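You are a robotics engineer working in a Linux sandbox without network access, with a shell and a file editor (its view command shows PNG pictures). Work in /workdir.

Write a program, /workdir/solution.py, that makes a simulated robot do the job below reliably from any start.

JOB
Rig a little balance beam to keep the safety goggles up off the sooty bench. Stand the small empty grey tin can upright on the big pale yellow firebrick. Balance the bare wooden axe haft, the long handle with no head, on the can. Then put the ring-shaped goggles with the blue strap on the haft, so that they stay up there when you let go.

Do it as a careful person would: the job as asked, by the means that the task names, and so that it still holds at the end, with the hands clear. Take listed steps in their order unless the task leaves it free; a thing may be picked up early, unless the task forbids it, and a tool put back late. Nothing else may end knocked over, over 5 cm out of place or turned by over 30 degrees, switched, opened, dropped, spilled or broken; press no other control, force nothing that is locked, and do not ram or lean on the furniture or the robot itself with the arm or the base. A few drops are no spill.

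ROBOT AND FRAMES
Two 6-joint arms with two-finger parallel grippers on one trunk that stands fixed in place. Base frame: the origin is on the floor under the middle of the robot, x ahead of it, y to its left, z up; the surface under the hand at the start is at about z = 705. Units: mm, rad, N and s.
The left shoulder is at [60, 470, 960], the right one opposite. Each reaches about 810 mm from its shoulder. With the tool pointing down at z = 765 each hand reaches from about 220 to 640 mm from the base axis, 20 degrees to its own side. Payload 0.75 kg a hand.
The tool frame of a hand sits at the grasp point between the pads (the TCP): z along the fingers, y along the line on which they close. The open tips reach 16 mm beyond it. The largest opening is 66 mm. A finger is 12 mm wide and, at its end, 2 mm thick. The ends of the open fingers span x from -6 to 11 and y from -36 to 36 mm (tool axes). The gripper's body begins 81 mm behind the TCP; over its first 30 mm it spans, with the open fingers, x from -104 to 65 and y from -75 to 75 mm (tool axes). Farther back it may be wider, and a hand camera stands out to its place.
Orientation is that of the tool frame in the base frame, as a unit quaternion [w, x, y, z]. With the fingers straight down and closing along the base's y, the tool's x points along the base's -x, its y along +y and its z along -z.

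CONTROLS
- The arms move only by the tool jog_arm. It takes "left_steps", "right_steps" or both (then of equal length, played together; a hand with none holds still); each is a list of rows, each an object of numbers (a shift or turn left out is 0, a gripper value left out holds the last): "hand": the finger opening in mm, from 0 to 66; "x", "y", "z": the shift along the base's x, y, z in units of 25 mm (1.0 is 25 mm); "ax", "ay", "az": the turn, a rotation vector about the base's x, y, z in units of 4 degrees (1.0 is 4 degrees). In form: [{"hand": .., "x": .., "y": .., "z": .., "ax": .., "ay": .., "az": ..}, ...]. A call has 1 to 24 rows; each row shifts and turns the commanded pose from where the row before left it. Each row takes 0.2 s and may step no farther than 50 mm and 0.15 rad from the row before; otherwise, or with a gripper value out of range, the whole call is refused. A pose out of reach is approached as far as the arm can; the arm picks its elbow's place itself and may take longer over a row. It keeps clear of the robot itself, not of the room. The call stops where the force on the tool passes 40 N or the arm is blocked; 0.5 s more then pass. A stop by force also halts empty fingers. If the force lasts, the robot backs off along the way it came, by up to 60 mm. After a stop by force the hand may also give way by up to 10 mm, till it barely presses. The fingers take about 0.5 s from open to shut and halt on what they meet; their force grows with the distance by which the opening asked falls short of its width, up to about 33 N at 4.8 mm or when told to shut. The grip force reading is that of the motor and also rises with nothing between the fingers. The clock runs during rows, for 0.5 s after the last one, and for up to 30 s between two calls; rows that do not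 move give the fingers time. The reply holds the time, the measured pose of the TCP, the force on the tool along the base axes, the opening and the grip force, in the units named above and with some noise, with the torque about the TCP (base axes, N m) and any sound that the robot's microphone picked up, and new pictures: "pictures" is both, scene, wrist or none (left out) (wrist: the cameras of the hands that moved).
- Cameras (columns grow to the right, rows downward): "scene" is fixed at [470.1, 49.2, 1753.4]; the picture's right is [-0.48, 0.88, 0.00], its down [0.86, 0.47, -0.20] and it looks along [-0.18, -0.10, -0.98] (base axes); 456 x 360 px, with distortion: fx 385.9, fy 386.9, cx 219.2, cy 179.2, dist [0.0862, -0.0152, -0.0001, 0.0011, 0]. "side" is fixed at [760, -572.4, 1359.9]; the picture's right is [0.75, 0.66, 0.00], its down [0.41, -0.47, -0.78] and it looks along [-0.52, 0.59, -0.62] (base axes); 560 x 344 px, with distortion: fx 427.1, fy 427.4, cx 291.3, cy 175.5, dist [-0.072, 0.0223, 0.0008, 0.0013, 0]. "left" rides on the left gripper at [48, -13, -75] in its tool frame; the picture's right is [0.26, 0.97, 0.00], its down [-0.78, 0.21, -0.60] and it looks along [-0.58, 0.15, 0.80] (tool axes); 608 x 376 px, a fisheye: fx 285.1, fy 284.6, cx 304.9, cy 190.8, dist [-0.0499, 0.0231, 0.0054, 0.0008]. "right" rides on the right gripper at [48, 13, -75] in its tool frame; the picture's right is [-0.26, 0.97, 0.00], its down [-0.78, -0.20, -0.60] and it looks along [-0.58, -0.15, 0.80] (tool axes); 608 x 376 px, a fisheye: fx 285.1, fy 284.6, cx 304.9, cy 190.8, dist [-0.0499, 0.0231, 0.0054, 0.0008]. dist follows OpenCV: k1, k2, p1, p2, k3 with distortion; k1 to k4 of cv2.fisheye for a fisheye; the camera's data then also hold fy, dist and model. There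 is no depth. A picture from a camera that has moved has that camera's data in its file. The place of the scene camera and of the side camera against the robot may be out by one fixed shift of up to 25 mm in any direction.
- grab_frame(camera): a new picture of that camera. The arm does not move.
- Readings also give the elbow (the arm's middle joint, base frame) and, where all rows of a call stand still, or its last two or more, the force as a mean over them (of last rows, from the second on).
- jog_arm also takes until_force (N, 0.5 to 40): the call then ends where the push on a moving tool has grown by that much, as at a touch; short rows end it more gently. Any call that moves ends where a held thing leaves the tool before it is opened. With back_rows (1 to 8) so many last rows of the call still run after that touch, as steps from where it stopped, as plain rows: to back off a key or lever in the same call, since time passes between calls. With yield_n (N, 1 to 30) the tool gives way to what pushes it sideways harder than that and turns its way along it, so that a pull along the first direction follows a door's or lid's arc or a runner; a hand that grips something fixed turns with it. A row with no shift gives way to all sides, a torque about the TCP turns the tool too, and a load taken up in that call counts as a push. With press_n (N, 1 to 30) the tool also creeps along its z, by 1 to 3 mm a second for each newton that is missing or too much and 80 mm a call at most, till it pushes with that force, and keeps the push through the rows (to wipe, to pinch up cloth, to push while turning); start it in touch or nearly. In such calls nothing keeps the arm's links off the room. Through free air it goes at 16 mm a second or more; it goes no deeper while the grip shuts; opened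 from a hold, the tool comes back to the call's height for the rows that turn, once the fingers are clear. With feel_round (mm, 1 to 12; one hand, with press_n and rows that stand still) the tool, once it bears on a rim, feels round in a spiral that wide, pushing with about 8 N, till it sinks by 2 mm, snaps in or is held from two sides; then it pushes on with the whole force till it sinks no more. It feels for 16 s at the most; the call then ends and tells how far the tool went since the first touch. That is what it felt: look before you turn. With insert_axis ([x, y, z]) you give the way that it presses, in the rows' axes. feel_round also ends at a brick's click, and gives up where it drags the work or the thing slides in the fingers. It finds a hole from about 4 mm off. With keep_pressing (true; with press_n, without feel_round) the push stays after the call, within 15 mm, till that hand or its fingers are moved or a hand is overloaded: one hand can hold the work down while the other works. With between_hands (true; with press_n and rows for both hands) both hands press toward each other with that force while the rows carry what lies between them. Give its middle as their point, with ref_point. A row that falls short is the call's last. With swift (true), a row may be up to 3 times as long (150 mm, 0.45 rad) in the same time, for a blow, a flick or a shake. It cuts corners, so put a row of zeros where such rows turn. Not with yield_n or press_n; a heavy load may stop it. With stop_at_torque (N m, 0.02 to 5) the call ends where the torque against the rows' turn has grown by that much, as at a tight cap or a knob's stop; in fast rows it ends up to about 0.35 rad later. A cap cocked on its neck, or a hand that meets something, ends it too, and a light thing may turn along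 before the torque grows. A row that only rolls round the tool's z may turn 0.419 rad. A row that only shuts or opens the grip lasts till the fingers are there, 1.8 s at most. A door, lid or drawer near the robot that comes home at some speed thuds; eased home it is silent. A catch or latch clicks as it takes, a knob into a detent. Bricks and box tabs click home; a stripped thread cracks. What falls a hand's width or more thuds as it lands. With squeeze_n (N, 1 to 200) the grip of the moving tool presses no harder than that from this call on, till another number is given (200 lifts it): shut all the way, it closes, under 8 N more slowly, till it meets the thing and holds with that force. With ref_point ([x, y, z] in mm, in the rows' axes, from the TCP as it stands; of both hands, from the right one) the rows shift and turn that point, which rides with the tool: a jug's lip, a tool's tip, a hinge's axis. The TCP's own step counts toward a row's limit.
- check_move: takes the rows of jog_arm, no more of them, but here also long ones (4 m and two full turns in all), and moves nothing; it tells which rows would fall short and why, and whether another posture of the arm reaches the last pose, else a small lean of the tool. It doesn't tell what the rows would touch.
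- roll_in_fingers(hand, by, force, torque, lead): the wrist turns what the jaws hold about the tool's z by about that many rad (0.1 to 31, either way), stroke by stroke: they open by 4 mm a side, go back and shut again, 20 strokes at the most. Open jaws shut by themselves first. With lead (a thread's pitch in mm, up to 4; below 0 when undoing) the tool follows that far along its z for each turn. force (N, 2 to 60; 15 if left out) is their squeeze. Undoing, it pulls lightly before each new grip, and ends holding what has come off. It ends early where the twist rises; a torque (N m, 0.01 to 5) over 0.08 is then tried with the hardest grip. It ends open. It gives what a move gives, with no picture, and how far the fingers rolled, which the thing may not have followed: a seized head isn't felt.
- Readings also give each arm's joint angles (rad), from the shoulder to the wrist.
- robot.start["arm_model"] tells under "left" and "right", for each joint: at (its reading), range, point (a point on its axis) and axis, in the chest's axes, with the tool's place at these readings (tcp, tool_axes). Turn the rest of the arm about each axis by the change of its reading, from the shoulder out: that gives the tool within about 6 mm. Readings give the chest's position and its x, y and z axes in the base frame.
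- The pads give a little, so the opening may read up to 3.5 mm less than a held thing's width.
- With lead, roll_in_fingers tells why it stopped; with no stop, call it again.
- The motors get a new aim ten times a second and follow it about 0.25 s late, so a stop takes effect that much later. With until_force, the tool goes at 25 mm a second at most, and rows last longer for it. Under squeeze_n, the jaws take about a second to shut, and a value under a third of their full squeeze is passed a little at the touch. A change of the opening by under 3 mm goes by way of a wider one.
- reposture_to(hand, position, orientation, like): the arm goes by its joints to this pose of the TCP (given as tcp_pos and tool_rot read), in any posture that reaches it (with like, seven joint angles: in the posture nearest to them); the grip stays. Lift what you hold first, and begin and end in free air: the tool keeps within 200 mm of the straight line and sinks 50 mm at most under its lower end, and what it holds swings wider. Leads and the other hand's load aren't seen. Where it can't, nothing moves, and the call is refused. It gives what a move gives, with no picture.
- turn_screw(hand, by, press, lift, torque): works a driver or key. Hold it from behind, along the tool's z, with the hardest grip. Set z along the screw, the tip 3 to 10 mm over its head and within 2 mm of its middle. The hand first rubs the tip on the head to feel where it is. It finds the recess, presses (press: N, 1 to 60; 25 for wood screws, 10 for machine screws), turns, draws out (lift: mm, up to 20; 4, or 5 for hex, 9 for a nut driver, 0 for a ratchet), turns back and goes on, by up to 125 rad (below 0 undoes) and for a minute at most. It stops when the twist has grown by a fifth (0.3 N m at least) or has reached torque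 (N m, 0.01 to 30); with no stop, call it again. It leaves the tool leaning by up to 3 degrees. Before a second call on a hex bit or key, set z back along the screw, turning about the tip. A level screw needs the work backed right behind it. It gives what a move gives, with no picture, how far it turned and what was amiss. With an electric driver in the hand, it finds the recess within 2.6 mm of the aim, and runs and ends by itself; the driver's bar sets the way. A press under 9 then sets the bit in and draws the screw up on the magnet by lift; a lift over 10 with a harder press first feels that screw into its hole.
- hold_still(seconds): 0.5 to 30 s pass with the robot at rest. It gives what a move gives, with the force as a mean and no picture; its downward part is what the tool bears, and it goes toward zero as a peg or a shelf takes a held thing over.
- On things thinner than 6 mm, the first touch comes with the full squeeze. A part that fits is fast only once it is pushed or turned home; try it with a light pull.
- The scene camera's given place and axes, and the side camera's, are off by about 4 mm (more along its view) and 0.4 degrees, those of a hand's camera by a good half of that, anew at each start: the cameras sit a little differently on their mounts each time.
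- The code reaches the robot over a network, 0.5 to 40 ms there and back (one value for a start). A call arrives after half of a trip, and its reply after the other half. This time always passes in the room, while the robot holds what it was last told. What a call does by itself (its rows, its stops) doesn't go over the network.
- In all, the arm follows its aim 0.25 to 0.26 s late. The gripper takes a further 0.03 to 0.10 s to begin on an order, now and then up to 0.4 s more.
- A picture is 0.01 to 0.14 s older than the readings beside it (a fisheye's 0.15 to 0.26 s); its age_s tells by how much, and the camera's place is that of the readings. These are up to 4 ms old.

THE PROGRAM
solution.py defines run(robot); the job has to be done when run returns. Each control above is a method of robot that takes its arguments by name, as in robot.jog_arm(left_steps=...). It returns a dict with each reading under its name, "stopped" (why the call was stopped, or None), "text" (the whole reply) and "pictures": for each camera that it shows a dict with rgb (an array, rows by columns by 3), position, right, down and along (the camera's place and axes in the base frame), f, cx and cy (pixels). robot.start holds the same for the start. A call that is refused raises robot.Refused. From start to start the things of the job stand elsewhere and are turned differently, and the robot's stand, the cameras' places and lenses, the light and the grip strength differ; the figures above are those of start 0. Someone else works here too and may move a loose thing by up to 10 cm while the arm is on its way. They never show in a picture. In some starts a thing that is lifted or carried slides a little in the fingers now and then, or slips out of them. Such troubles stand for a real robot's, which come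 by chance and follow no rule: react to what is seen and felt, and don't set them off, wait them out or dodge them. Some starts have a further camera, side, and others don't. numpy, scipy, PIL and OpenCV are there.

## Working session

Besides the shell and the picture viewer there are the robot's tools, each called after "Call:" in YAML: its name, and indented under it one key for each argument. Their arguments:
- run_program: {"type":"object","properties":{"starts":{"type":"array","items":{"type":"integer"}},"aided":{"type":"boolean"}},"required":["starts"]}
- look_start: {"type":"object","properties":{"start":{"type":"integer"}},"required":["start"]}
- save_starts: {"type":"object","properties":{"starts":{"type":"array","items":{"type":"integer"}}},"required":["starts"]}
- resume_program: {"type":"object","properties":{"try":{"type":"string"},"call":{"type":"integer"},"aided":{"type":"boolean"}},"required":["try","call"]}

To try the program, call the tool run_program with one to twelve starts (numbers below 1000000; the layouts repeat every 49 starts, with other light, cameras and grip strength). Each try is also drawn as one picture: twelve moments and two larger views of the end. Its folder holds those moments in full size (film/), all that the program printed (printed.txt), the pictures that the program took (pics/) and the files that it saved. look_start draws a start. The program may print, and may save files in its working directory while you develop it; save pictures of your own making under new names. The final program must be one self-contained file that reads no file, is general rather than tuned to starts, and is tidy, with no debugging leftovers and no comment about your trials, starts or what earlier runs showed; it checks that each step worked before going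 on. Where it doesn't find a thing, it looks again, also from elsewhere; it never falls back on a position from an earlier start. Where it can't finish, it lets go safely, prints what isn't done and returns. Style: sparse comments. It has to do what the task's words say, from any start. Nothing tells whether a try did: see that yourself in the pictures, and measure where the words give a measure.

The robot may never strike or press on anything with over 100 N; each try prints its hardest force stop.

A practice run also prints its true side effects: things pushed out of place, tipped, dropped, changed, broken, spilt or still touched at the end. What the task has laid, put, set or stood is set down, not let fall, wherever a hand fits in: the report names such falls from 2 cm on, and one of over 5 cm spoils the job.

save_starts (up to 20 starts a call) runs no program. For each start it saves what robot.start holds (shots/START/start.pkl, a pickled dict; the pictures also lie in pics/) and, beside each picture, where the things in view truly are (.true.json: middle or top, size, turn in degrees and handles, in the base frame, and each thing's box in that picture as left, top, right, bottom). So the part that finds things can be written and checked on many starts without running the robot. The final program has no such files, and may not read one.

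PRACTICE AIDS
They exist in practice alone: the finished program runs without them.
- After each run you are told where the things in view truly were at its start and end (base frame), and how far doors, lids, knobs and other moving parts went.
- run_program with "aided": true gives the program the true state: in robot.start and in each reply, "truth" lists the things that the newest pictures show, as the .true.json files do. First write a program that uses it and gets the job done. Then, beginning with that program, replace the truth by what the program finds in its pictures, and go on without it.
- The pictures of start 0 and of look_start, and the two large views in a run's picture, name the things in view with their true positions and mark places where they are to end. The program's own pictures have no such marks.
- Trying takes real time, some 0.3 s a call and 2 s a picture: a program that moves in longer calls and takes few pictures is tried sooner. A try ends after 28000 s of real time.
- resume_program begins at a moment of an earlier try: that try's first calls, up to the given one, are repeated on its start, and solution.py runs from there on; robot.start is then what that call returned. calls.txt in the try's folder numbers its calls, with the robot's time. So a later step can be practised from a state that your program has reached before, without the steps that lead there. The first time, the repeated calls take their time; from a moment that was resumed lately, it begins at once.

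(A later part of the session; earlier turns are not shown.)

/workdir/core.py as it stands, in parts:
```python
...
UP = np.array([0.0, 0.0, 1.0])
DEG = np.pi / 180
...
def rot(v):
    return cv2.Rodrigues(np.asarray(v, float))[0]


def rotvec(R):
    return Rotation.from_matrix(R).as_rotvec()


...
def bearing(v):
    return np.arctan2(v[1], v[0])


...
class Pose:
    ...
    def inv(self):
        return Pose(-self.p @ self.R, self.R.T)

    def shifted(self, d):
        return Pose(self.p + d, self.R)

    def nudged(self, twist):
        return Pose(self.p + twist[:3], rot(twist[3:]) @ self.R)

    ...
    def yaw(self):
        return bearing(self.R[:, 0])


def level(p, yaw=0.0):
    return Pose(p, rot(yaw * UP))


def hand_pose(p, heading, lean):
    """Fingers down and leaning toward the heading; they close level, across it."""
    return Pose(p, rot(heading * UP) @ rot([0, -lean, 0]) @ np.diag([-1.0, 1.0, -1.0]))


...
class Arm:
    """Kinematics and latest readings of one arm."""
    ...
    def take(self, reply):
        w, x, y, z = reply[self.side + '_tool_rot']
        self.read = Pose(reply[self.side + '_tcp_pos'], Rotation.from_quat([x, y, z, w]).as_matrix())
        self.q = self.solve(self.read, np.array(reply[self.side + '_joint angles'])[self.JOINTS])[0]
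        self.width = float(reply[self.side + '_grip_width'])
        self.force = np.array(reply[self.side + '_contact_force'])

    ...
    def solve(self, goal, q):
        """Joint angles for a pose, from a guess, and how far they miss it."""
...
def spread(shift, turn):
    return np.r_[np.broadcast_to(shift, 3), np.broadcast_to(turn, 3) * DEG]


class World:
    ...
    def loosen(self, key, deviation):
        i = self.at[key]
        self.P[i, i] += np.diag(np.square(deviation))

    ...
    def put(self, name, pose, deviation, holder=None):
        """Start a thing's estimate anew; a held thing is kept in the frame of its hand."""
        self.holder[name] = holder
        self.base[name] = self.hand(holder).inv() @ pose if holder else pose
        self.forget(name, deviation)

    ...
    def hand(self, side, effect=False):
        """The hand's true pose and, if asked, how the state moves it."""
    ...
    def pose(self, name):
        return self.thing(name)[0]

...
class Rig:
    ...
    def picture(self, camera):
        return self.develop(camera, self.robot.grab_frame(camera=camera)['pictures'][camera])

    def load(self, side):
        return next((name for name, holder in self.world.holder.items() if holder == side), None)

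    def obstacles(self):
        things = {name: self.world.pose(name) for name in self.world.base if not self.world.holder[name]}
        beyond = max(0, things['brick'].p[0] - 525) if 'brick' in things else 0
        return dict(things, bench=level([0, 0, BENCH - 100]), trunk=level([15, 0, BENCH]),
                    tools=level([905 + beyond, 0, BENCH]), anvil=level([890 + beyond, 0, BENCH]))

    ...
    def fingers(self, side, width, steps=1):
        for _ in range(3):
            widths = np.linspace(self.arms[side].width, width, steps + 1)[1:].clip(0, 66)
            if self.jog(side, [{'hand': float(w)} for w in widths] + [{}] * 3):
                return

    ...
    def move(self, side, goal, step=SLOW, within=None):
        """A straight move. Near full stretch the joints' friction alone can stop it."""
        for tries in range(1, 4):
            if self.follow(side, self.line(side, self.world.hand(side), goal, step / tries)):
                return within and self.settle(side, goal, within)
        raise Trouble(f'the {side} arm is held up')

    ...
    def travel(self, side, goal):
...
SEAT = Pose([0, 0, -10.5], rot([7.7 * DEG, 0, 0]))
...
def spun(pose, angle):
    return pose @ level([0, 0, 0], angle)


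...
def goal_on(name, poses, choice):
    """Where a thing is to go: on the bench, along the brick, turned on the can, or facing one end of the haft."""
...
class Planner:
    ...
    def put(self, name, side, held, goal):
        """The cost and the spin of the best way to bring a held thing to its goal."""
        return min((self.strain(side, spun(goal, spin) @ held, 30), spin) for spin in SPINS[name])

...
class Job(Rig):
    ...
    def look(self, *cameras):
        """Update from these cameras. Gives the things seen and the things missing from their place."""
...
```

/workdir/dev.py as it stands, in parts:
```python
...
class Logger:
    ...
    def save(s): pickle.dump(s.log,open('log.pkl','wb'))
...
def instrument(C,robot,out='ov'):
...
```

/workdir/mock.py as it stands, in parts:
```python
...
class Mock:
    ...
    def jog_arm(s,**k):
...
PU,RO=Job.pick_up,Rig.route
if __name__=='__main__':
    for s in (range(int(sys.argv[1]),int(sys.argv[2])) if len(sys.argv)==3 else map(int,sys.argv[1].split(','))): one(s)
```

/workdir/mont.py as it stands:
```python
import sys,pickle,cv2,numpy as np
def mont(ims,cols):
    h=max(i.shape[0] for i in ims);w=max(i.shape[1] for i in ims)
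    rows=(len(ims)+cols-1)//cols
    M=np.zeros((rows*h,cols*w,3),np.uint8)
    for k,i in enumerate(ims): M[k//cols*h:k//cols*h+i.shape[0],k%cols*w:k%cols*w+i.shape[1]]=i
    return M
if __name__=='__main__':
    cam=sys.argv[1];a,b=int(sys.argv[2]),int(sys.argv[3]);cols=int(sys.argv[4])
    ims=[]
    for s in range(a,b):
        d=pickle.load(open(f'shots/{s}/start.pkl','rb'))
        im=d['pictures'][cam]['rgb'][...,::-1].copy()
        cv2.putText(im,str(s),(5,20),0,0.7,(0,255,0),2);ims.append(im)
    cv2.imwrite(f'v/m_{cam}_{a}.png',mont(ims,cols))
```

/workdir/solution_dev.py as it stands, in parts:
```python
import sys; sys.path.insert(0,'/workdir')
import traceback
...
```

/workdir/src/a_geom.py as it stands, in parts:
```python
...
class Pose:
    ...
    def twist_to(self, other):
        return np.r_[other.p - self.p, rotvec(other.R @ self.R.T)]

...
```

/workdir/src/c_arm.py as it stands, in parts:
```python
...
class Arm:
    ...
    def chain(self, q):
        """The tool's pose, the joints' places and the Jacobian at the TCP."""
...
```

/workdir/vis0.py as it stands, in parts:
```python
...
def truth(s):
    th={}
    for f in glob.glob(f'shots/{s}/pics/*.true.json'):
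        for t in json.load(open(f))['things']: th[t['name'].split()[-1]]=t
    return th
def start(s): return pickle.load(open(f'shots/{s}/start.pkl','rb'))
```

```bash
cd /workdir; rm -rf snaps; cat > xlib.py <<'E'
import sys; sys.path.insert(0,'/workdir')
import core,dev,cv2,pickle,traceback
from core import *
def rebuild(robot,held='goggles',side='left'):
    J=Job(robot);J.fixed_cameras=['scene','side'];W=J.world
    for c in('scene','side','left','right'): J.picture(c)
    T=robot.truth
    for n,h in(('brick',32),('can',60),('haft',11),('goggles',37.5)):
        t=T[n];R=rot(t['yaw']*DEG*UP)@(SEAT.R if n=='goggles' and t['centre'][2]>900 else np.eye(3))
        W.put(n,Pose(np.array(t['centre'])-R@[0,0,h],R),spread([1,1,.5],[.3,.3,.7]) if n!='goggles' else spread(1,2))
    for _ in range(2): J.look('scene','side','left','right')
    if held: W.put(held,W.pose(held),spread(1,1),side);J.grip_width=J.arms[side].width;J.opening=66
    return J
def rel(J):
    W=J.world;h=W.pose('haft');g=W.pose('goggles');h=level(h.p,h.yaw())
    s=np.sign(g.R[:,1]@h.R[:,0]);h=spun(h,-s*np.pi/2);r=h.inv()@g
    return f"notch {r([0,-59,22])} back {r([0,78,0])} rpy {np.degrees(rotvec(r.R))}"
def tr(robot): return ' '.join(f"{n[0]}{robot.truth[n]['centre']} y{robot.truth[n]['yaw']} t{robot.truth[n]['tilt']}" for n in('haft','goggles'))
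def wrapper(f):
    def run(robot):
        sys.stdout=open('out.txt','w');robot=dev.Logger(robot);dev.instrument(core,robot)
        try: f(robot)
        except Exception: print(traceback.format_exc())
        finally: robot.save();sys.stdout.close();sys.stdout=sys.__stdout__;print(''.join(l for l in open('out.txt') if l.startswith(('>','Trace')))[-2500:])
    return run
E
cat > solution.py <<'E'
import sys; sys.path.insert(0,'/workdir')
from xlib import *
@wrapper
def run(robot):
    J=rebuild(robot);W=J.world
    g=W.pose('goggles');d=-g.R[:,1]*[1,1,0]
    J.fingers('right',66)
    J.travel('right',hand_pose(W.pose('haft').p-175*d+[0,0,75],bearing(d),45*DEG))
    for _ in range(2): J.look('right','left','scene','side')
    print('>',rel(J),tr(robot))
    goal=goal_on('goggles',J.obstacles(),np.pi/2 if W.pose('haft').R[:,0]@d>0 else -np.pi/2)
    for h in (10,7,5,3,1,-1):
        J.move('left',goal.shifted(h*UP)@W.pose('goggles').inv()@W.hand('left'),3,within=1.5)
        W.loosen('haft',spread([1,1,.3],[1,.3,1]));J.look('right','left','side');print('>',h,rel(J),tr(robot))
    W.put('goggles',W.pose('goggles'),spread(2,3))
    for w in (48,51,54,60,66):
        J.fingers('left',w);W.loosen('goggles',spread(2,5));W.loosen('haft',spread([1,1,.3],[1,.3,1]));J.look('right','left','side');print('> w',w,rel(J),tr(robot))
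E
```

```text
(no output)
```

Call:
resume_program:
  try: "runs/012_start14"
  call: 140
  aided: true

```text
start 14: the program ran to its end; ended at 270 s after 81 calls; force stops 0; side effects: none; picture: runs/013_start14/film.png
truly, at the start (base frame, mm): tin water can middle [512.0, -270.0, 765.0], turned 97.0 degrees; yellow firebrick middle [490.0, -46.0, 737.0], turned -107.0 degrees; hickory axe haft middle [355.0, -262.0, 716.0], turned -92.0 degrees; safety goggles middle [487.0, 278.0, 742.0], turned 64.0 degrees; lid middle [755.0, -310.0, 781.0], turned -90.0 degrees; forge door middle [735.0, -600.0, 887.0], turned to 0.0 degrees (shut 0.0, open 100.0); centre punch middle [635.0, 50.0, 711.0], turned 0.0 degrees; beeswax tin middle [380.0, -620.0, 716.0], turned -90.0 degrees; ball-pein hammer middle [650.0, -267.0, 717.0], turned 90.0 degrees; borax tub middle [755.0, -310.0, 744.0], turned -90.0 degrees; round hot punch middle [680.0, 15.0, 714.0], turned 0.0 degrees; bottom fuller middle [750.0, -200.0, 749.0], turned -90.0 degrees; cross-pein hammer middle [665.0, 340.0, 721.0], turned -90.0 degrees
truly, at the end (base frame, mm): tin water can middle [487.0, -48.0, 829.0], turned 41.0 degrees; yellow firebrick middle [490.0, -46.0, 737.0], turned -107.0 degrees; hickory axe haft middle [489.0, -49.0, 899.0], turned -108.0 degrees; safety goggles middle [486.0, -42.0, 937.0], turned 163.0 degrees; centre punch middle [635.0, 50.0, 711.0], turned 0.0 degrees; round hot punch middle [680.0, 15.0, 714.0], turned 0.0 degrees; ball-pein hammer middle [650.0, -267.0, 717.0], turned 90.0 degrees; cross-pein hammer middle [665.0, 340.0, 721.0], turned -90.0 degrees; bottom fuller middle [750.0, -200.0, 749.0], turned -90.0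 degrees; axe head forging middle [891.0, 17.0, 926.0], turned -124.0 degrees; lid middle [755.0, -310.0, 781.0], turned -90.0 degrees; short sledge hammer middle [848.0, -123.0, 989.0], turned -124.0 degrees; borax tub middle [755.0, -310.0, 744.0], turned -90.0 degrees
truly, parts that move: forge door turns from 0 (shut) to 100 (open) degrees: 0 at the start, 0 to 0 on the way, 0 at the end; vice jaw slides from 0 (shut) to 80 (open) mm: 0 at the start, 0 to 0 on the way, 0 at the end; calliper leg turns from 0 (shut) to 60 (open) degrees: 0 at the start, 0 to 0 on the way, 0 at the end
> notch [  0.4 -63.1  41.6] back [ 3.1 75.6 39.3] rpy [ 8.1 -0.6 -1.1] h[488.0, -48.0, 899.0] y-113.0 t5 g[487.0, -42.0, 955.0] y158.0 t8
> 10 notch [  1.1 -63.5  35.1] back [ 1.1 75.2 32. ] rpy [ 7.8 -0.5  0. ] h[488.0, -48.0, 899.0] y-113.0 t5 g[488.0, -43.0, 948.0] y159.0 t8
> 7 notch [ -1.  -63.3  33.1] back [-1.3 75.5 30.4] rpy [8.  0.4 0.1] h[488.0, -48.0, 899.0] y-113.0 t5 g[489.0, -44.0, 946.0] y159.0 t8
> 5 notch [ -0.9 -63.2  31.6] back [-0.7 75.5 28.4] rpy [ 7.8  0.  -0.1] h[488.0, -48.0, 899.0] y-113.0 t5 g[490.0, -44.0, 945.0] y159.0 t8
> 3 notch [ -0.7 -62.3  29.5] back [ 2.9 76.4 26.4] rpy [ 7.8 -0.3 -1.5] h[489.0, -48.0, 899.0] y-111.0 t5 g[489.0, -45.0, 943.0] y159.0 t8
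> 1 notch [ -1.7 -65.3  27. ] back [ 1.4 73.3 23.7] rpy [ 7.8  0.2 -1.3] h[489.0, -48.0, 899.0] y-111.0 t5 g[490.0, -42.0, 940.0] y159.0 t8
> -1 notch [ -2.1 -63.2  24.9] back [ 8.7 75.1 22.2] rpy [ 8.  -0.  -4.5] h[491.0, -49.0, 899.0] y-109.0 t5 g[488.0, -44.0, 938.0] y159.0 t8
> w 48 notch [ -0.1 -64.2  24.9] back [ 0.  74.5 19.5] rpy [ 6.9  8.3 -0.9] h[489.0, -49.0, 899.0] y-108.0 t5 g[486.0, -42.0, 937.0] y163.0 t11
> w 51 notch [ -0.1 -64.3  24.8] back [-0.3 74.4 19.7] rpy [ 7.   8.5 -0.8] h[489.0, -49.0, 899.0] y-108.0 t5 g[486.0, -42.0, 937.0] y163.0 t11
> w 54 notch [ -0.6 -64.3  24.8] back [ 0.1 74.3 19.6] rpy [ 7.   8.6 -1.1] h[489.0, -49.0, 899.0] y-108.0 t5 g[486.0, -42.0, 937.0] y163.0 t11
> w 60 notch [  0.  -64.4  25.2] back [-0.6 74.3 19.7] rpy [ 6.8  8.5 -0.6] h[489.0, -49.0, 899.0] y-108.0 t5 g[486.0, -42.0, 937.0] y163.0 t11
> w 66 notch [ -0.1 -64.3  25.2] back [-0.1 74.3 19.6] rpy [ 6.8  8.4 -0.8] h[489.0, -49.0, 899.0] y-108.0 t5 g[486.0, -42.0, 937.0] y163.0 t11
```

```bash
cd /workdir; cat > crop.py <<'E'
import sys,pickle,cv2,glob,numpy as np
from mont import mont
d=sorted(glob.glob(f'runs/*{sys.argv[1]}*'))[-1];L=pickle.load(open(d+'/log.pkl','rb'));cam=sys.argv[2]
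x0,y0,x1,y1,sc=map(int,sys.argv[3].split(','));idx=[i for i,e in enumerate(L) if e[0]=='grab_frame' and e[1]['camera']==cam]
print(d,idx);sel=[idx[int(k)] for k in sys.argv[4].split(',')];ims=[]
for i in sel:
    im=cv2.resize(L[i][2]['pictures'][cam]['rgb'][y0:y1,x0:x1,::-1].copy(),None,fx=sc,fy=sc,interpolation=cv2.INTER_CUBIC);cv2.putText(im,str(i),(5,20),0,.7,(0,255,255),2);ims.append(im)
cv2.imwrite('v/a.png',mont(ims,2 if len(ims)<=4 else 3))
E
python crop.py 013_start14 right 170,60,440,260,3 4,9,10,15
```

```text
runs/013_start14 [4, 8, 12, 15, 19, 27, 34, 42, 51, 55, 59, 63, 67, 71, 75, 79]
```

View /workdir/v/a.png

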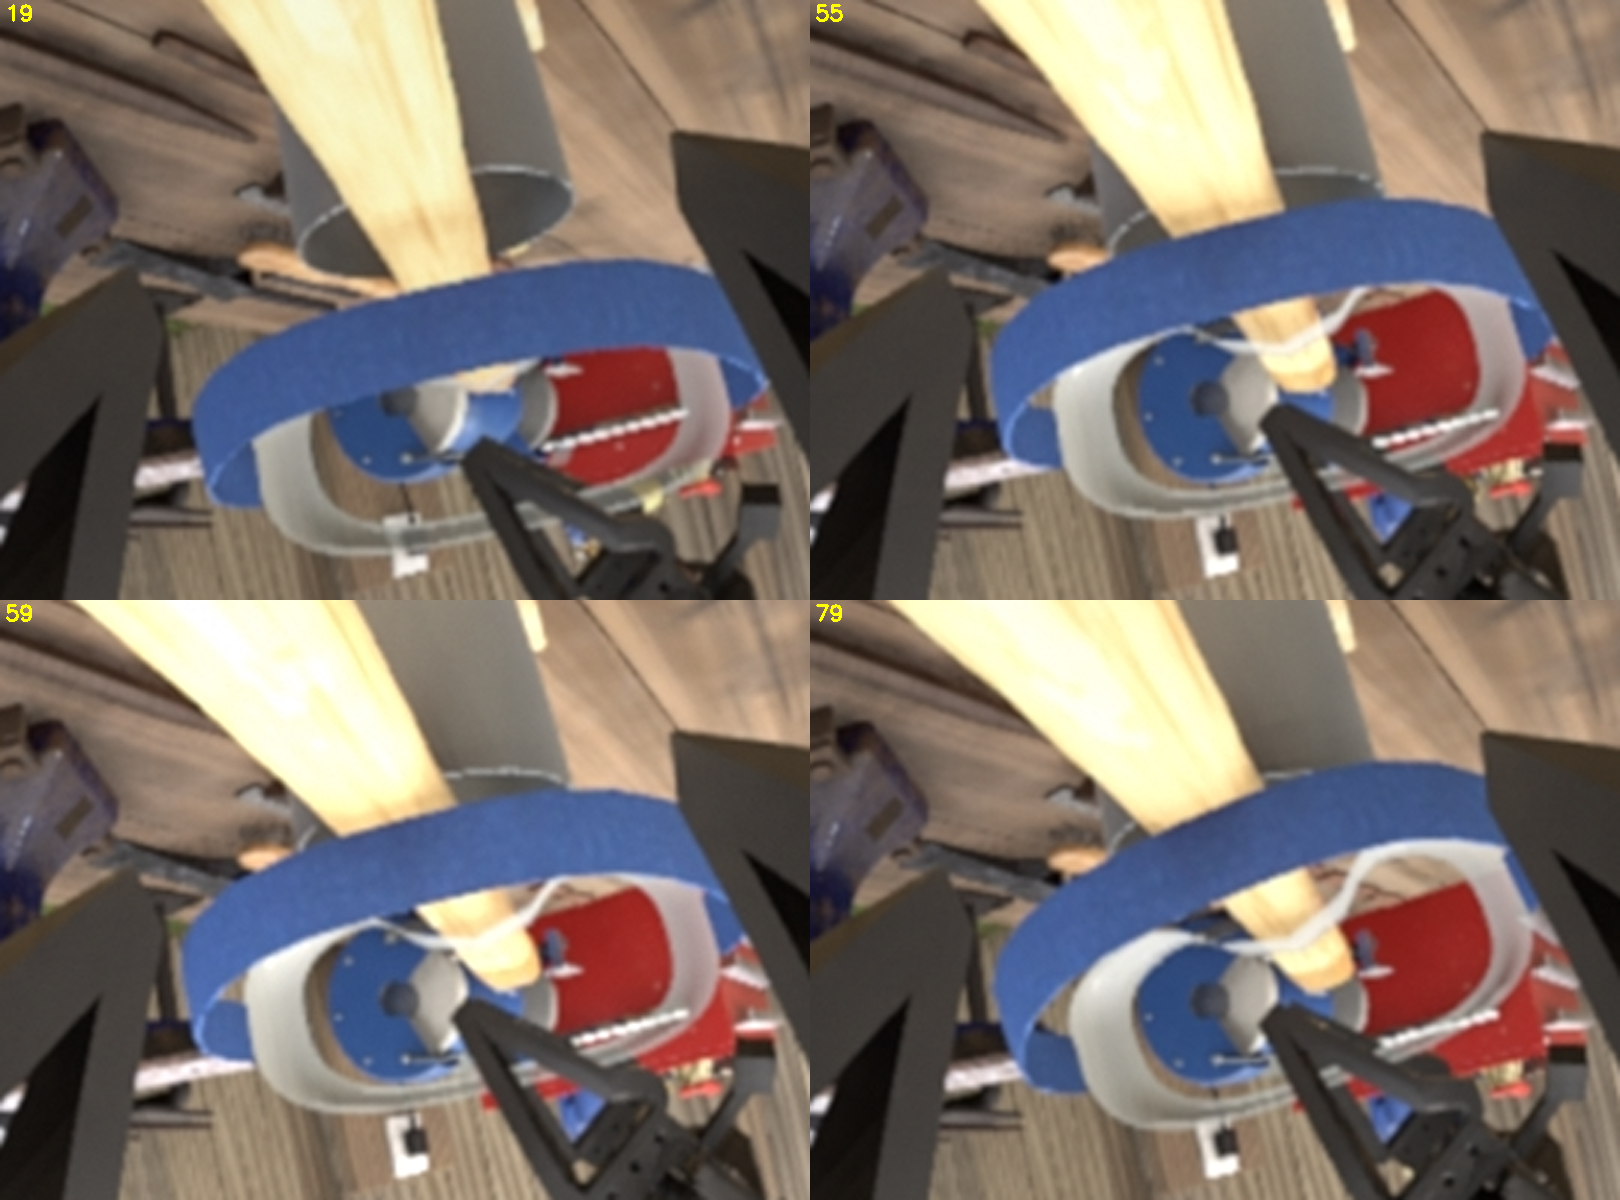

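```bash
cd /workdir; grep -E " l n|^>" runs/013_start14/out.txt | cut -c1-130 | head -40;  python - <<'E'
import pickle
L=pickle.load(open('/workdir/runs/013_start14/log.pkl','rb'))
for i in range(36,62):
    n,k,o=L[i]
    if n=='jog_arm': print(i,[(t['centre'],t['yaw'],t['tilt']) for t in o.get('truth') or [] if t['name'].split()[-1] in('haft','goggles')])
E
```

```text
> notch [  0.4 -63.1  41.6] back [ 3.1 75.6 39.3] rpy [ 8.1 -0.6 -1.1] h[488.0, -48.0, 899.0] y-113.0 t5 g[487.0, -42.0, 955.0] y1
 23 l n3 to [514  14 960] miss [ 0.8 -0.5 -1.7] [0.  0.1 0.1] F[ 5 -7  5] w45.0 play[ 6 20  8  8  6  8]
 24 l n1 to [514  14 960] miss [-0.5  0.9 -6.1] [0.5 0.5 0.1] F[-9 12 -2] w45.0 play[ 6 23  6  8  6  8]
 25 l n1 to [514  14 960] miss [ 1.2 -2.6 -0. ] [-0.3 -0.3 -0.5] F[ 2 -2  4] w45.0 play[ 6 25  4  8  6  8]
 26 l n1 to [514  14 960] miss [ 0.4 -0.5  0.3] [ 0.1 -0.4  0.2] F[-14  15  -1] w45.0 play[ 6 25  4  6  7  6]
> 10 notch [  1.1 -63.5  35.1] back [ 1.1 75.2 32. ] rpy [ 7.8 -0.5  0. ] h[488.0, -48.0, 899.0] y-113.0 t5 g[488.0, -43.0, 948.0]
 30 l n2 to [514  14 957] miss [-1.3  0.2 -1.4] [ 0.1  0.5 -0.1] F[ 2 -2  5] w45.0 play[ 6 25  4  6  7  6]
 31 l n1 to [514  14 957] miss [ 1.3 -0.9  3.4] [-0.4 -0.2 -0.1] F[ 1 -1  2] w45.0 play[ 6 25  4  7  7  7]
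 32 l n1 to [514  14 957] miss [-0.7 -3.1  2.1] [-0.5 -0.4 -0.1] F[-10  10  -3] w45.0 play[ 6 25  5  5  7  5]
 33 l n1 to [514  14 957] miss [-0.5  0.7 -0.4] [ 0.3  0.2 -0.1] F[ 4 -3  0] w45.0 play[ 6 25  5  4  5  4]
> 7 notch [ -1.  -63.3  33.1] back [-1.3 75.5 30.4] rpy [8.  0.4 0.1] h[488.0, -48.0, 899.0] y-113.0 t5 g[489.0, -44.0, 946.0] y15
 37 l n2 to [514  13 955] miss [ 1.4 -0.6  1. ] [-0.2 -0.3  0. ] F[-1 -1  4] w45.0 play[ 6 25  5  4  5  4]
 38 l n1 to [514  13 955] miss [-3.3 -3.6 -0. ] [-0.1  0.  -0.5] F[-15  16  -2] w45.0 play[ 6 25  5  3  6  3]
 39 l n1 to [514  13 955] miss [0.2 1.2 1. ] [ 0.1  0.1 -0.1] F[ 3 -4  6] w45.0 play[ 5 25  5  6  4  3]
 40 l n1 to [514  13 955] miss [-1.2 -2.4  1.3] [-0.5 -0.3 -0. ] F[-6  5 -7] w45.0 play[ 3 25  5  4  3  3]
 41 l n1 to [514  13 955] miss [-1.1 -0.  -0.8] [ 0.   0.  -0.2] F[ 6 -6 -6] w45.0 play[ 4 26  7  4  5  3]
> 5 notch [ -0.9 -63.2  31.6] back [-0.7 75.5 28.4] rpy [ 7.8  0.  -0.1] h[488.0, -48.0, 899.0] y-113.0 t5 g[490.0, -44.0, 945.0] 
 45 l n2 to [514  14 953] miss [-0.6  2.4 -4.2] [0.7 0.4 0.1] F[ 16 -19   0] w45.0 play[ 4 26  7  4  5  3]
 46 l n1 to [514  14 953] miss [-0.8 -2.4  0.2] [-0.2 -0.1 -0.3] F[ 5 -6  1] w45.0 play[ 4 26  6  3  3  3]
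 47 l n1 to [514  14 953] miss [-0.4 -1.3  1.5] [-0.2 -0.1 -0.2] F[-12  15   0] w45.0 play[ 4 26  7  4  4  4]
 48 l n1 to [514  14 953] miss [-0.1  1.5 -1.3] [0.2 0.2 0.1] F[-10  13  -4] w45.5 play[ 4 26  7  5  3  5]
 49 l n1 to [514  14 953] miss [-0.5 -1.4  2.5] [-0.3  0.1 -0. ] F[ 11 -14   4] w45.5 play[ 4 26  5  5  5  5]
 50 l n1 to [514  14 953] miss [ 0.4  1.  -2. ] [ 0.2 -0.1  0. ] F[ 10 -12   0] w45.5 play[ 4 26  3  3  3  5]
> 3 notch [ -0.7 -62.3  29.5] back [ 2.9 76.4 26.4] rpy [ 7.8 -0.3 -1.5] h[489.0, -48.0, 899.0] y-111.0 t5 g[489.0, -45.0, 943.0] 
 54 l n2 to [514  14 952] miss [-0.7 -0.5 -0.3] [-0.1 -0.  -0.1] F[ 10 -15   2] w45.5 play[ 4 26  3  3  3  5]
> 1 notch [ -1.7 -65.3  27. ] back [ 1.4 73.3 23.7] rpy [ 7.8  0.2 -1.3] h[489.0, -48.0, 899.0] y-111.0 t5 g[490.0, -42.0, 940.0] 
 58 l n2 to [514  13 949] miss [ 0.6 -0.1 -0.8] [0.3 0.1 0.2] F[-10  11   3] w45.5 play[ 4 26  3  3  3  5]
> -1 notch [ -2.1 -63.2  24.9] back [ 8.7 75.1 22.2] rpy [ 8.  -0.  -4.5] h[491.0, -49.0, 899.0] y-109.0 t5 g[488.0, -44.0, 938.0]
> w 48 notch [ -0.1 -64.2  24.9] back [ 0.  74.5 19.5] rpy [ 6.9  8.3 -0.9] h[489.0, -49.0, 899.0] y-108.0 t5 g[486.0, -42.0, 937.
> w 51 notch [ -0.1 -64.3  24.8] back [-0.3 74.4 19.7] rpy [ 7.   8.5 -0.8] h[489.0, -49.0, 899.0] y-108.0 t5 g[486.0, -42.0, 937.
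> w 54 notch [ -0.6 -64.3  24.8] back [ 0.1 74.3 19.6] rpy [ 7.   8.6 -1.1] h[489.0, -49.0, 899.0] y-108.0 t5 g[486.0, -42.0, 937.
> w 60 notch [  0.  -64.4  25.2] back [-0.6 74.3 19.7] rpy [ 6.8  8.5 -0.6] h[489.0, -49.0, 899.0] y-108.0 t5 g[486.0, -42.0, 937.
> w 66 notch [ -0.1 -64.3  25.2] back [-0.1 74.3 19.6] rpy [ 6.8  8.4 -0.8] h[489.0, -49.0, 899.0] y-108.0 t5 g[486.0, -42.0, 937.
37 [([488.0, -48.0, 899.0], -113.0, 5), ([487.0, -43.0, 942.0], 159.0, 8)]
38 [([488.0, -48.0, 899.0], -113.0, 5), ([492.0, -40.0, 943.0], 159.0, 8)]
39 [([488.0, -48.0, 899.0], -113.0, 5), ([488.0, -45.0, 942.0], 159.0, 8)]
40 [([488.0, -48.0, 899.0], -113.0, 5), ([490.0, -41.0, 941.0], 159.0, 8)]
41 [([488.0, -48.0, 899.0], -113.0, 5), ([490.0, -44.0, 944.0], 159.0, 8)]
45 [([488.0, -48.0, 899.0], -113.0, 5), ([490.0, -45.0, 945.0], 159.0, 8)]
46 [([488.0, -48.0, 899.0], -113.0, 5), ([490.0, -40.0, 940.0], 159.0, 8)]
47 [([488.0, -48.0, 899.0], -112.0, 5), ([490.0, -42.0, 939.0], 159.0, 8)]
48 [([488.0, -48.0, 899.0], -112.0, 5), ([489.0, -44.0, 942.0], 159.0, 8)]
49 [([489.0, -47.0, 899.0], -112.0, 5), ([490.0, -41.0, 938.0], 159.0, 8)]
50 [([489.0, -48.0, 899.0], -111.0, 5), ([489.0, -44.0, 943.0], 159.0, 8)]
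54 [([489.0, -48.0, 899.0], -111.0, 5), ([490.0, -42.0, 940.0], 159.0, 8)]
58 [([491.0, -49.0, 899.0], -108.0, 5), ([488.0, -43.0, 938.0], 159.0, 8)]
```

```bash
cd /workdir; cat > jl.py <<'E'
import sys,pickle
from core import *
np.set_printoptions(suppress=True,precision=1,linewidth=220)
def series(d,side):
    L=pickle.load(open(d+'/log.pkl','rb'));st=L[0][2];A=Arm(side,st);cmd=A.read;c=A.q.copy();out=[]
    for i,(n,k,o) in enumerate(L):
        if n!='jog_arm' or side+'_steps' not in k: continue
        q0,c0=A.q.copy(),c.copy()
        for r in k[side+'_steps']:
            cmd=cmd.nudged(np.array([r.get(x,0) for x in('x','y','z','ax','ay','az')])*np.repeat([25,4*DEG],3));c=A.solve(cmd,c)[0]
        A.take(o)
        if o['stopped']: cmd=A.read;c=A.q.copy()
        out.append((i,len(k[side+'_steps']),c-c0,A.q-q0,c-A.q,A.q.copy()))
    return out
if __name__=='__main__':
  f=lambda v:' '.join(f'{1000*x:6.1f}' for x in v)
  for i,n,dc,dq,lag,q in series(sys.argv[1],sys.argv[2]):
    if int(sys.argv[3])<=i<=int(sys.argv[4]): print(f'{i:3d} {n:2d} dc',f(dc),'| dq',f(dq),'| lag',f(lag))
E
python jl.py runs/013_start14 left 20 60;python jl.py runs/012_start23 left 270 292
```

```text
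 23  4 dc   14.6   25.3   23.0  -50.9  -22.0   58.9 | dq    7.1   -5.0   26.0  -41.5  -18.7   47.6 | lag    7.5   30.2   -3.1   -9.4   -3.3   11.3
 24  2 dc   -2.4    5.6  -20.5   -1.0    4.7    2.1 | dq    0.1   -1.1   -8.4   -1.5   -1.2    1.4 | lag    5.0   37.0  -15.2   -8.9    2.6   11.9
 25  2 dc   -4.1    7.1   16.2    8.0    8.0    0.4 | dq   -0.2    1.5    9.8   -3.0   11.1    8.3 | lag    1.2   42.6   -8.8    2.1   -0.5    4.0
 26  2 dc   -1.1    5.2  -14.8    7.9  -11.9  -16.3 | dq   -2.6    4.3   -5.8   16.8   -6.7  -18.8 | lag    2.7   43.5  -17.9   -6.9   -5.7    6.6
 30  3 dc    6.1    1.9   18.0  -24.2  -16.0   21.6 | dq    1.4    1.7    8.0  -21.8  -20.6   16.2 | lag    7.4   43.7   -7.9   -9.3   -1.1   12.0
 31  2 dc   -1.3    0.2    1.2   19.8   18.5  -17.6 | dq    1.3    0.9    8.4    5.0    4.9   -2.2 | lag    4.9   43.0  -15.1    5.5   12.5   -3.5
 32  2 dc  -10.8  -12.0   -8.0    3.4   -7.7   -3.7 | dq   -5.9   -0.2   -5.9    9.1    7.9  -12.7 | lag    0.0   31.2  -17.2   -0.2   -3.1    5.5
 33  2 dc   11.9   -8.4   -0.8  -15.2   -8.5   19.0 | dq    4.7   -0.3   -1.1   -7.5  -14.1   14.4 | lag    7.3   23.0  -17.0   -7.9    2.4   10.1
 37  3 dc   -2.3   23.6    9.3   10.2   13.7  -13.3 | dq    0.6    0.9    4.6    4.3    7.4   -7.9 | lag    4.3   45.7  -12.3   -2.0    8.7    4.7
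 38  2 dc  -10.5    1.7  -13.6  -10.7  -13.5    9.4 | dq   -7.8    1.9   -4.5   -4.6   -1.2    2.9 | lag    1.6   45.5  -21.3   -8.2   -3.6   11.2
 39  2 dc   11.8   -2.4   10.2    8.6   -2.9   -7.4 | dq    9.3    2.3    1.1   -3.9   -7.0    8.5 | lag    4.0   40.8  -12.1    4.3    0.6   -4.6
 40  2 dc  -12.3  -32.8   -1.3    5.7   11.8   -8.8 | dq   -6.9   -0.2   -3.8   12.3   13.9  -19.9 | lag   -1.4    8.2   -9.7   -2.3   -1.5    6.5
 41  2 dc   11.3  -16.1    4.2  -14.5  -15.8   16.3 | dq    3.6    0.1   -3.1   -7.0   -5.5   11.7 | lag    6.3   -8.0   -2.3   -9.8  -11.8   11.1
 45  3 dc   -3.7   -0.6   11.5   -4.0   -9.3    4.0 | dq    0.4   -3.1    7.1   -1.7  -17.0    4.1 | lag    2.2   -5.6    2.1  -12.1   -4.1   11.0
 46  2 dc   -4.9   32.6    1.8   -1.6   18.0   -2.9 | dq   -3.4    0.5    7.2   -4.7   11.6    3.1 | lag    0.7   26.5   -3.4   -9.0    2.3    5.0
 47  2 dc    7.6   24.0  -16.4    8.0   -9.7   -3.7 | dq    1.7    3.2   -1.2   -1.1   -1.5    0.7 | lag    6.6   47.4  -18.5    0.1   -5.8    0.6
 48  2 dc    1.0  -16.8   -0.3    3.2   -2.9   -3.7 | dq    2.5   -0.7   -4.4    1.8   -5.5   -3.0 | lag    5.1   31.3  -14.5    1.5   -3.2   -0.1
 49  2 dc   -8.4   -7.0   13.7    1.8    8.9   -1.0 | dq   -2.8    0.1    9.4   -3.7   -1.1    0.8 | lag   -0.5   24.1  -10.2    6.9    6.8   -1.9
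 50  2 dc    8.4   -9.6  -15.2    5.3    3.9   -1.8 | dq    2.0   -0.7  -13.3   11.6    9.7   -5.3 | lag    5.9   15.2  -12.1    0.7    1.0    1.7
 54  3 dc   -7.7   -1.4   18.6  -17.6  -18.7   16.1 | dq   -1.7    0.7    9.6  -10.9   -9.7    9.1 | lag   -0.1   13.2   -3.1   -5.9   -8.0    8.7
 58  4 dc   10.6   40.4  -12.2    8.5   10.7    0.0 | dq    2.2   -1.0    7.7    3.5   -7.7   -1.8 | lag    8.2   54.6  -23.0   -0.9   10.4   10.5
270  6 dc    0.0  -57.6   11.2  -21.6   30.8   44.1 | dq   -1.8  -51.2   10.6  -14.2   24.7   33.3 | lag    5.4  -34.0   18.7   13.5  -40.2  -13.8
274 24 dc  103.3 -425.5 -100.6  -41.4   10.0  799.7 | dq   94.3 -409.6 -125.4  -23.8   31.5  793.6 | lag   14.4  -49.9   43.4   -4.2  -61.6   -7.7
275 24 dc  488.0  348.5 -536.6 -1224.3 -258.6 2275.0 | dq  494.3  280.3 -462.6 -1206.4 -336.4 2242.5 | lag    8.1   18.4  -30.6  -22.1   16.1   24.8
276  5 dc   15.4   51.4    5.1  -58.7  -12.0  106.0 | dq   17.3   56.8  -17.0  -65.1    3.7  117.4 | lag    6.2   12.9   -8.5  -15.8    0.4   13.4
280  7 dc   -8.8  -88.2  161.0  -65.8 -150.4  126.5 | dq   -6.4  -43.1  158.1  -60.3 -155.2  115.5 | lag    3.8  -32.1   -5.6  -21.3    5.1   24.4
281  2 dc   11.4   -8.1    1.3   -3.1    8.2    7.3 | dq    5.1   -9.2    3.3   -3.7    1.5    9.5 | lag   10.0  -31.0   -7.6  -20.7   11.8   22.2
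283  4 dc    0.4   39.5   29.2  -19.3  -31.3   25.6 | dq    2.8   -2.9   42.4  -29.8  -29.5   33.3 | lag    7.6   11.4  -20.8  -10.3   10.0   14.5
284  2 dc   -8.8   11.1  -33.4   19.3   12.0  -14.9 | dq   -2.5    0.9  -12.8   11.9   -0.2   -4.9 | lag    1.2   21.5  -41.5   -2.9   22.1    4.5
285  2 dc   -0.1    8.8   -5.9   -4.3    5.5   -5.3 | dq   -2.8   13.7  -18.7    5.7   12.2  -14.7 | lag    3.9   16.6  -28.6  -12.8   15.4   13.9
286  3 dc    6.4  -41.4   22.7   -5.8  -12.7   15.7 | dq    3.5   -0.2    9.6  -10.1   -4.0   20.6 | lag    6.8  -24.6  -15.6   -8.5    6.7    9.0
287  2 dc   -6.6   -4.3    2.5    9.5   -2.4  -16.1 | dq   -1.2   -1.5    3.8    0.0   -5.6   -7.7 | lag    1.5  -27.4  -16.8    1.0    9.9    0.6
288  2 dc    4.4   -1.8  -16.2    4.4   10.3   -3.9 | dq    0.4   -2.6    0.3    6.0    0.2   -7.6 | lag    5.5  -26.6  -33.4   -0.6   20.0    4.4
290  3 dc    2.9   33.3   28.5  -21.3  -19.4   23.5 | dq    2.7   -3.0   14.8  -18.3  -13.4   21.1 | lag    5.7    9.7  -19.7   -3.7   14.0    6.8
291  2 dc   -6.8   16.0  -17.6   11.4   13.4   -9.2 | dq   -3.7    0.8   -0.8   15.0    3.7  -15.0 | lag    2.6   24.9  -36.5   -7.3   23.8   12.6
```

```bash
cd /workdir; python - <<'E'
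import pickle,numpy as np
np.set_printoptions(suppress=True,linewidth=200)
L=pickle.load(open('/workdir/runs/013_start14/log.pkl','rb'))
for i in (23,24,25,26,30,31):
    o=L[i][2];print(o['right_tcp_pos'],o['right_tool_rot'],o['right_joint angles'])
print()
last=None
for i in range(23,60):
    n,k,o=L[i]
    if n=='jog_arm':
        q=np.array(o['left_joint angles'])
        if last is not None: print(i,np.round(1000*(q-last)).astype(int),o['time'])
        last=q
print(L[24][2]['text'])
E
```

```text
[425.1, -209.5, 964.8] [0.327, -0.496, 0.77, 0.232] [0.38, 0.061, 0.0, 2.053, 1.03, 0.668, -1.491]
[425.2, -209.5, 964.8] [0.327, -0.496, 0.77, 0.232] [0.38, 0.061, 0.0, 2.053, 1.03, 0.668, -1.491]
[425.2, -209.4, 964.8] [0.327, -0.496, 0.77, 0.232] [0.38, 0.061, 0.0, 2.053, 1.03, 0.667, -1.491]
[425.3, -209.4, 964.8] [0.327, -0.496, 0.77, 0.232] [0.38, 0.061, 0.0, 2.053, 1.03, 0.667, -1.491]
[425.4, -209.3, 964.7] [0.327, -0.496, 0.77, 0.232] [0.38, 0.063, 0.0, 2.053, 1.03, 0.667, -1.491]
[425.4, -209.3, 964.7] [0.327, -0.496, 0.77, 0.232] [0.38, 0.063, 0.0, 2.053, 1.03, 0.667, -1.491]

24 [  0   0   0 -11  -3   0   2] 215.2
25 [ 0  0  0 14 -4  7  9] 216.1
26 [ -1   5   0  -9  16  -2 -16] 217.0
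30 [  1   2   0   7 -21 -21  16] 220.0
31 [ 0  0  0  9  9  4 -7] 220.9
32 [ -7   0   0  -5   8   8 -12] 221.8
33 [  7   0   0  -2 -12 -13  19] 222.7
37 [  0   0   0   5   9   5 -12] 225.9
38 [-8  3  0 -5 -5  0  1] 226.8
39 [10  0  0  4 -6 -7 11] 227.8
40 [ -7   0   0  -4  14  12 -21] 228.7
41 [ 4  0  0 -3 -8 -5 12] 229.6
45 [  1  -1   0   7  -4 -18   7] 232.7
46 [-5  0  0  6 -2 13  0] 233.6
47 [ 2  3  0  0 -3 -4  2] 234.5
48 [ 3  0  0 -6  3 -2 -4] 235.5
49 [-3  0  0  8 -3 -1  0] 236.4
50 [  2   0   0 -12  10  10  -3] 237.3
54 [ -2  -2   0  12 -10 -12   9] 239.9
58 [ 3  0  0  4  3 -4 -4] 243.2
time: 215.2
left_tcp_pos: [513.8, 13.4, 965.1]
left_tool_rot: [0.32, 0.145, 0.928, -0.122]
left_contact_force: [-9.1, 12.2, -2.2]
left_moment: [-0.06, 0.08, 0.02]
left_grip_width: 45.0
left_grasp_force: 32.8
left_joint angles: [0.853, 0.632, 0.0, 1.103, -0.312, 0.761, 0.698]
left_elbow: [207.2, 303.5, 1163.9]
right_tcp_pos: [425.2, -209.5, 964.8]
right_tool_rot: [0.327, -0.496, 0.77, 0.232]
right_contact_force: [-3.8, -2.0, 1.8]
right_moment: [-0.07, 0.11, 0.11]
right_grip_width: 66.0
right_grasp_force: 0.0
right_joint angles: [0.38, 0.061, 0.0, 2.053, 1.03, 0.668, -1.491]
right_elbow: [131.5, -441.3, 1256.5]
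left joints allow a turn about the tool's z of: [3.665, -2.269]
chest position: [0.1, -0.2, 960.1]
chest axes: [[1.0, 0.0, 0.0], [0.0, 1.0, 0.0], [0.0, 0.0, 1.0]]
```

```bash
cd /workdir; cat > solution.py <<'E'
import sys; sys.path.insert(0,'/workdir')
from xlib import *
@wrapper
def run(robot):
    A=Arm('left',robot.start)
    def go(rows):
        q0=go.q;o=robot.jog_arm(left_steps=rows);A.take(o);go.q=np.array(o['left_joint angles'])[A.JOINTS]
        return np.round(1000*(go.q-q0)).astype(int)
    go.q=np.array(robot.start['left_joint angles'])[A.JOINTS]
    go([{'z':1},{'z':1},{},{}]);go([{}]*5)
    for j,steps in ((3,(30,5,5,-5,-5,-5,-5,-5,-5,-5,5,5,5,5,5,5)),(2,(30,3,3,-5,-5,-5,-5,-5,-5,-5,5,5,5,5,5,5)),(1,(-60,-3,-3,20,10,10,10,10,10,10,5,5,5,3,3,3)),(0,(20,2,2,-3,-3,-3,-3,-3,-3,3,3,3,3,3,3))):
        print('> joint',j);c=A.q.copy();out=[]
        for d in steps:
            c2=c.copy();c2[j]+=d/1000;t=A.chain(c)[0].twist_to(A.chain(c2)[0]);c=c2
            a=go([dict(zip(('x','y','z','ax','ay','az'),(t/np.repeat([25,4*DEG],3)).tolist())),{}]);b=go([{}]*2)
            print(d,a,b);out.append(f'{d}:{a[j]}+{b[j]}')
        print('>',*out)
E
```

```text
(no output)
```

Call:
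resume_program:
  try: "runs/012_start14"
  call: 140
  aided: true

```text
start 14: the program ran to its end; ended at 318 s after 128 calls; force stops 0; side effects: goggles is still touched; picture: runs/014_start14/film.png
truly, at the start (base frame, mm): tin water can middle [512.0, -270.0, 765.0], turned 97.0 degrees; yellow firebrick middle [490.0, -46.0, 737.0], turned -107.0 degrees; hickory axe haft middle [355.0, -262.0, 716.0], turned -92.0 degrees; safety goggles middle [487.0, 278.0, 742.0], turned 64.0 degrees; lid middle [755.0, -310.0, 781.0], turned -90.0 degrees; forge door middle [735.0, -600.0, 887.0], turned to 0.0 degrees (shut 0.0, open 100.0); centre punch middle [635.0, 50.0, 711.0], turned 0.0 degrees; beeswax tin middle [380.0, -620.0, 716.0], turned -90.0 degrees; ball-pein hammer middle [650.0, -267.0, 717.0], turned 90.0 degrees; borax tub middle [755.0, -310.0, 744.0], turned -90.0 degrees; round hot punch middle [680.0, 15.0, 714.0], turned 0.0 degrees; bottom fuller middle [750.0, -200.0, 749.0], turned -90.0 degrees; cross-pein hammer middle [665.0, 340.0, 721.0], turned -90.0 degrees
truly, at the end (base frame, mm): tin water can middle [487.0, -48.0, 829.0], turned 40.0 degrees; yellow firebrick middle [490.0, -46.0, 737.0], turned -107.0 degrees; hickory axe haft middle [488.0, -48.0, 899.0], turned -113.0 degrees; safety goggles middle [472.0, -51.0, 984.0], turned 158.0 degrees; centre punch middle [635.0, 50.0, 711.0], turned 0.0 degrees; round hot punch middle [680.0, 15.0, 714.0], turned 0.0 degrees; ball-pein hammer middle [650.0, -267.0, 717.0], turned 90.0 degrees; cross-pein hammer middle [665.0, 340.0, 721.0], turned -90.0 degrees; axe head forging middle [891.0, 17.0, 926.0], turned -124.0 degrees; bottom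 fuller middle [750.0, -200.0, 749.0], turned -90.0 degrees; beeswax tin middle [380.0, -620.0, 716.0], turned -90.0 degrees; short sledge hammer middle [848.0, -123.0, 989.0], turned -124.0 degrees
truly, parts that move: forge door turns from 0 (shut) to 100 (open) degrees: 0 at the start, 0 to 0 on the way, 0 at the end
> joint 3
> 30:22+2 5:11+0 5:0+0 -5:1+0 -5:-1+0 -5:-2+0 -5:-16+0 -5:0+0 -5:-3+0 -5:0+0 5:0+0 5:0+0 5:1+0 5:13+0 5:0+0 5:7+0
> joint 2
> 30:40+2 3:0+0 3:0+0 -5:0+0 -5:-12+0 -5:-9+0 -5:-4+-1 -5:0+-2 -5:-5+0 -5:-7+0 5:1+2 5:5+0 5:6+0 5:5+0 5:12+0 5:0+0
> joint 1
> -60:-33+0 -3:0+-2 -3:0+0 20:-1+0 10:0+0 10:0+0 10:1+0 10:9+0 10:5+0 10:6+0 5:8+0 5:6+0 5:0+0 3:3+2 3:2+1 3:0+0
> joint 0
> 20:19+0 2:2+0 2:2+0 -3:0+0 -3:0+0 -3:-4+-2 -3:0+0 -3:-3+0 -3:-2+0 3:-2+0 3:2+0 3:0+0 3:4+1 3:4+0 3:0+0
```

```bash
cd /workdir; grep -v '^> [0-9-]' runs/014_start14/out.txt
```

```text
> joint 3
30 [ 0  0 -4 22  6  3] [ 0 -1  0  2  0  0]
5 [ 0  0 -2 11  0  0] [0 0 0 0 0 0]
5 [ 0 -2  0  0  0  0] [0 0 0 0 0 0]
-5 [ 0  0  0  1  0 -2] [0 0 0 0 0 0]
-5 [ 0 -2 -1 -1  0  0] [ 0  0  0  0  0 -1]
-5 [ 0  0  0 -2  0  0] [0 0 0 0 0 0]
-5 [  0   0   0 -16   0   0] [ 0 -2  0  0  0  0]
-5 [0 0 0 0 0 0] [0 0 0 0 0 0]
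-5 [ 0  0  0 -3  0 -2] [ 0 -1  0  0  0  0]
-5 [0 0 0 0 0 0] [0 0 0 0 0 0]
5 [-2  0  0  0  0  0] [0 0 0 0 0 0]
5 [ 0 -2  0  0  0  0] [ 0  0  0  0 -2  0]
5 [ 0  0  3  1 -4  0] [0 0 0 0 0 0]
5 [ 0  0  0 13  0  0] [ 0 -2  0  0  0  0]
5 [0 0 0 0 0 0] [0 0 0 0 0 0]
5 [ 0  0 -3  7  9 -2] [ 0  0 -2  0  0  0]
> joint 2
30 [  0   0  40   0 -10   2] [ 0 -2  2  0  0  0]
3 [ 0  0  0 -4  0  7] [0 0 0 0 0 0]
3 [0 0 0 0 0 0] [0 0 0 0 0 0]
-5 [ 0 -1  0  0  0  0] [ 0  0  0  0  0 -2]
-5 [  0   0 -12   2  10  -2] [0 0 0 0 0 0]
-5 [ 0  0 -9  0  2  0] [0 0 0 0 0 0]
-5 [ 0 -2 -4  0  0  0] [ 0  0 -1  0  0  0]
-5 [ 0  0  0  0 -2  0] [ 0  0 -2  0  0  0]
-5 [ 0  0 -5  0  0  0] [0 0 0 0 0 0]
-5 [ 0  0 -7  0  0  0] [0 0 0 0 0 0]
5 [ 0  0  1  0 -2  0] [0 0 2 0 0 0]
5 [ 0  0  5  0 -3  0] [ 0 -2  0  0  0  0]
5 [0 0 6 0 0 0] [0 0 0 0 0 0]
5 [0 0 5 0 0 0] [2 0 0 0 0 0]
5 [ 0  0 12  0 -2  0] [0 0 0 0 0 0]
5 [0 0 0 0 0 0] [ 0 -2  0  0  0  0]
> joint 1
-60 [  0 -33  -2   0   4   0] [ 0  0 -1  0  0  0]
-3 [ 0  0 -9  0  7 -1] [ 0 -2  0  0  0  0]
-3 [ 0  0 -4  0  5  0] [0 0 0 2 0 0]
20 [  0  -1  11  -2 -11   0] [0 0 0 0 0 0]
10 [ 0  0  0  0 -1  0] [0 0 0 0 0 0]
10 [-2  0  5  0 -4  0] [0 0 0 0 0 0]
10 [ 0  1  0  2  7 -2] [ 0  0 -2  0  0  0]
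10 [ 0  9  0  0 -3  0] [0 0 2 0 0 0]
10 [ 0  5  2  0 -2  0] [0 0 2 0 0 0]
10 [ 0  6  8  0 -7  0] [0 0 0 0 0 0]
5 [ 0  8  0 -2  0  9] [0 0 0 0 0 0]
5 [ 0  6 -1  0  5  0] [0 0 0 0 0 0]
5 [ 0  0  0  0 -3  0] [0 0 1 0 0 0]
3 [0 3 0 0 0 0] [0 2 0 0 0 0]
3 [0 2 0 0 0 0] [0 1 0 0 0 0]
3 [0 0 0 0 0 0] [0 0 0 0 0 0]
> joint 0
20 [19  6  0 -2  3  0] [0 0 0 0 0 0]
2 [2 0 0 0 0 0] [ 0  0  0 -2  0  0]
2 [ 2  0 -1  0  0  0] [0 1 0 0 0 0]
-3 [0 0 0 0 0 0] [0 0 0 0 0 0]
-3 [ 0  0 -2  0  0 -4] [0 0 0 0 0 0]
-3 [-4  2  0  2  0 -5] [-2  0  0  0  0  0]
-3 [ 0  0  0 -2  0  5] [0 0 0 0 0 0]
-3 [-3  0  2  0  0  0] [0 0 0 0 0 0]
-3 [-2  0  0  0  0  2] [ 0  2 -2  0  0  0]
3 [-2  0  0  0  0  0] [0 0 0 0 0 0]
3 [2 0 0 0 0 0] [0 0 0 0 0 0]
3 [ 0  0  0  2  0 -4] [0 0 0 0 0 0]
3 [4 0 0 0 0 0] [1 0 0 0 0 0]
3 [4 2 0 0 0 6] [0 0 0 0 0 0]
3 [ 0  0  0  2  0 -4] [0 0 0 0 0 0]
```

```bash
cd /workdir; cat >> xlib.py <<'E'
def observer(J,back=175):
    W=J.world;g=W.pose('goggles');d=-g.R[:,1]*[1,1,0];d*=np.sign(d[1])
    J.fingers('right',66)
    J.travel('right',hand_pose(W.pose('haft').p-back*d+[0,0,85],bearing(d),45*DEG))
    for _ in range(2): J.look('right','left','scene','side')
def short(J):
    W=J.world;h=W.pose('haft');g=W.pose('goggles');hr=h;h=level(h.p,h.yaw())
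    s=np.sign(g.R[:,1]@h.R[:,0]);h=spun(h,-s*np.pi/2);r=h.inv()@g;n=r([0,-59,22]);b=r([0,78,0]);v=np.degrees(rotvec(r.R))
    return f"n{n[0]:5.1f}{n[2]:5.1f} b{b[0]:5.1f}{b[2]:5.1f} p{v[0]:4.1f} r{v[1]:5.1f} y{n[1]:4.0f}"
def trial(J,robot,shift,pitch,h,dx=0,roll=0,width=56):
    W=J.world
    def goal(z):
        g=W.pose('goggles');hf=W.pose('haft');s=np.sign(g.R[:,1]@hf.R[:,0]);base=level(hf([hf.inv()(W.pose('can').p)[0],0,0]),hf.yaw()-s*np.pi/2)
        R=rot([0,roll*DEG,0])@rot([pitch*DEG,0,0])
        return base@Pose(np.array([dx,shift-62,25+z])-R@[0,-59,22],R)@g.inv()@W.hand('left')
    def look():
        W.loosen('haft',spread([1,1,.3],[.3,.3,1]));J.look('right','left')
    J.move('left',goal(12),6,within=2);look();J.move('left',goal(8),6,within=1.5);look();y0=robot.truth['haft']['yaw']
    J.move('left',goal(h),3);look();a=short(J);y1=robot.truth['haft']['yaw']
    W.put('goggles',W.pose('goggles'),spread(2,5));J.fingers('left',width,2);look();look()
    t=robot.truth['goggles'];print(f'> s{shift} p{pitch} h{h} dx{dx} r{roll}|',a,f'hy{y1-y0:.0f}|',short(J),'t',t['tilt'],'z',t['centre'][2])
    if t['tilt']>30: return False
    J.fingers('left',0);W.put('goggles',W.pose('goggles'),spread(2,4),'left');look()
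    J.move('left',W.hand('left').shifted(14*UP),6);W.loosen('goggles',spread(1,2));look()
    return True
E
cat > solution.py <<'E'
import sys; sys.path.insert(0,'/workdir')
from xlib import *
@wrapper
def run(robot):
    J=rebuild(robot);observer(J)
    for a in [(25,10,0),(25,10,2),(25,10,-2),(25,7.7,0),(25,7.7,2),(25,10,0,0,-4),(25,10,0,2),(25,10,0,-2),(25,10,0,0,4),(25,10,-3),(25,10,3,3),(25,10,3,-3)]:
        if not trial(J,robot,*a): break
E
```

```text
(no output)
```

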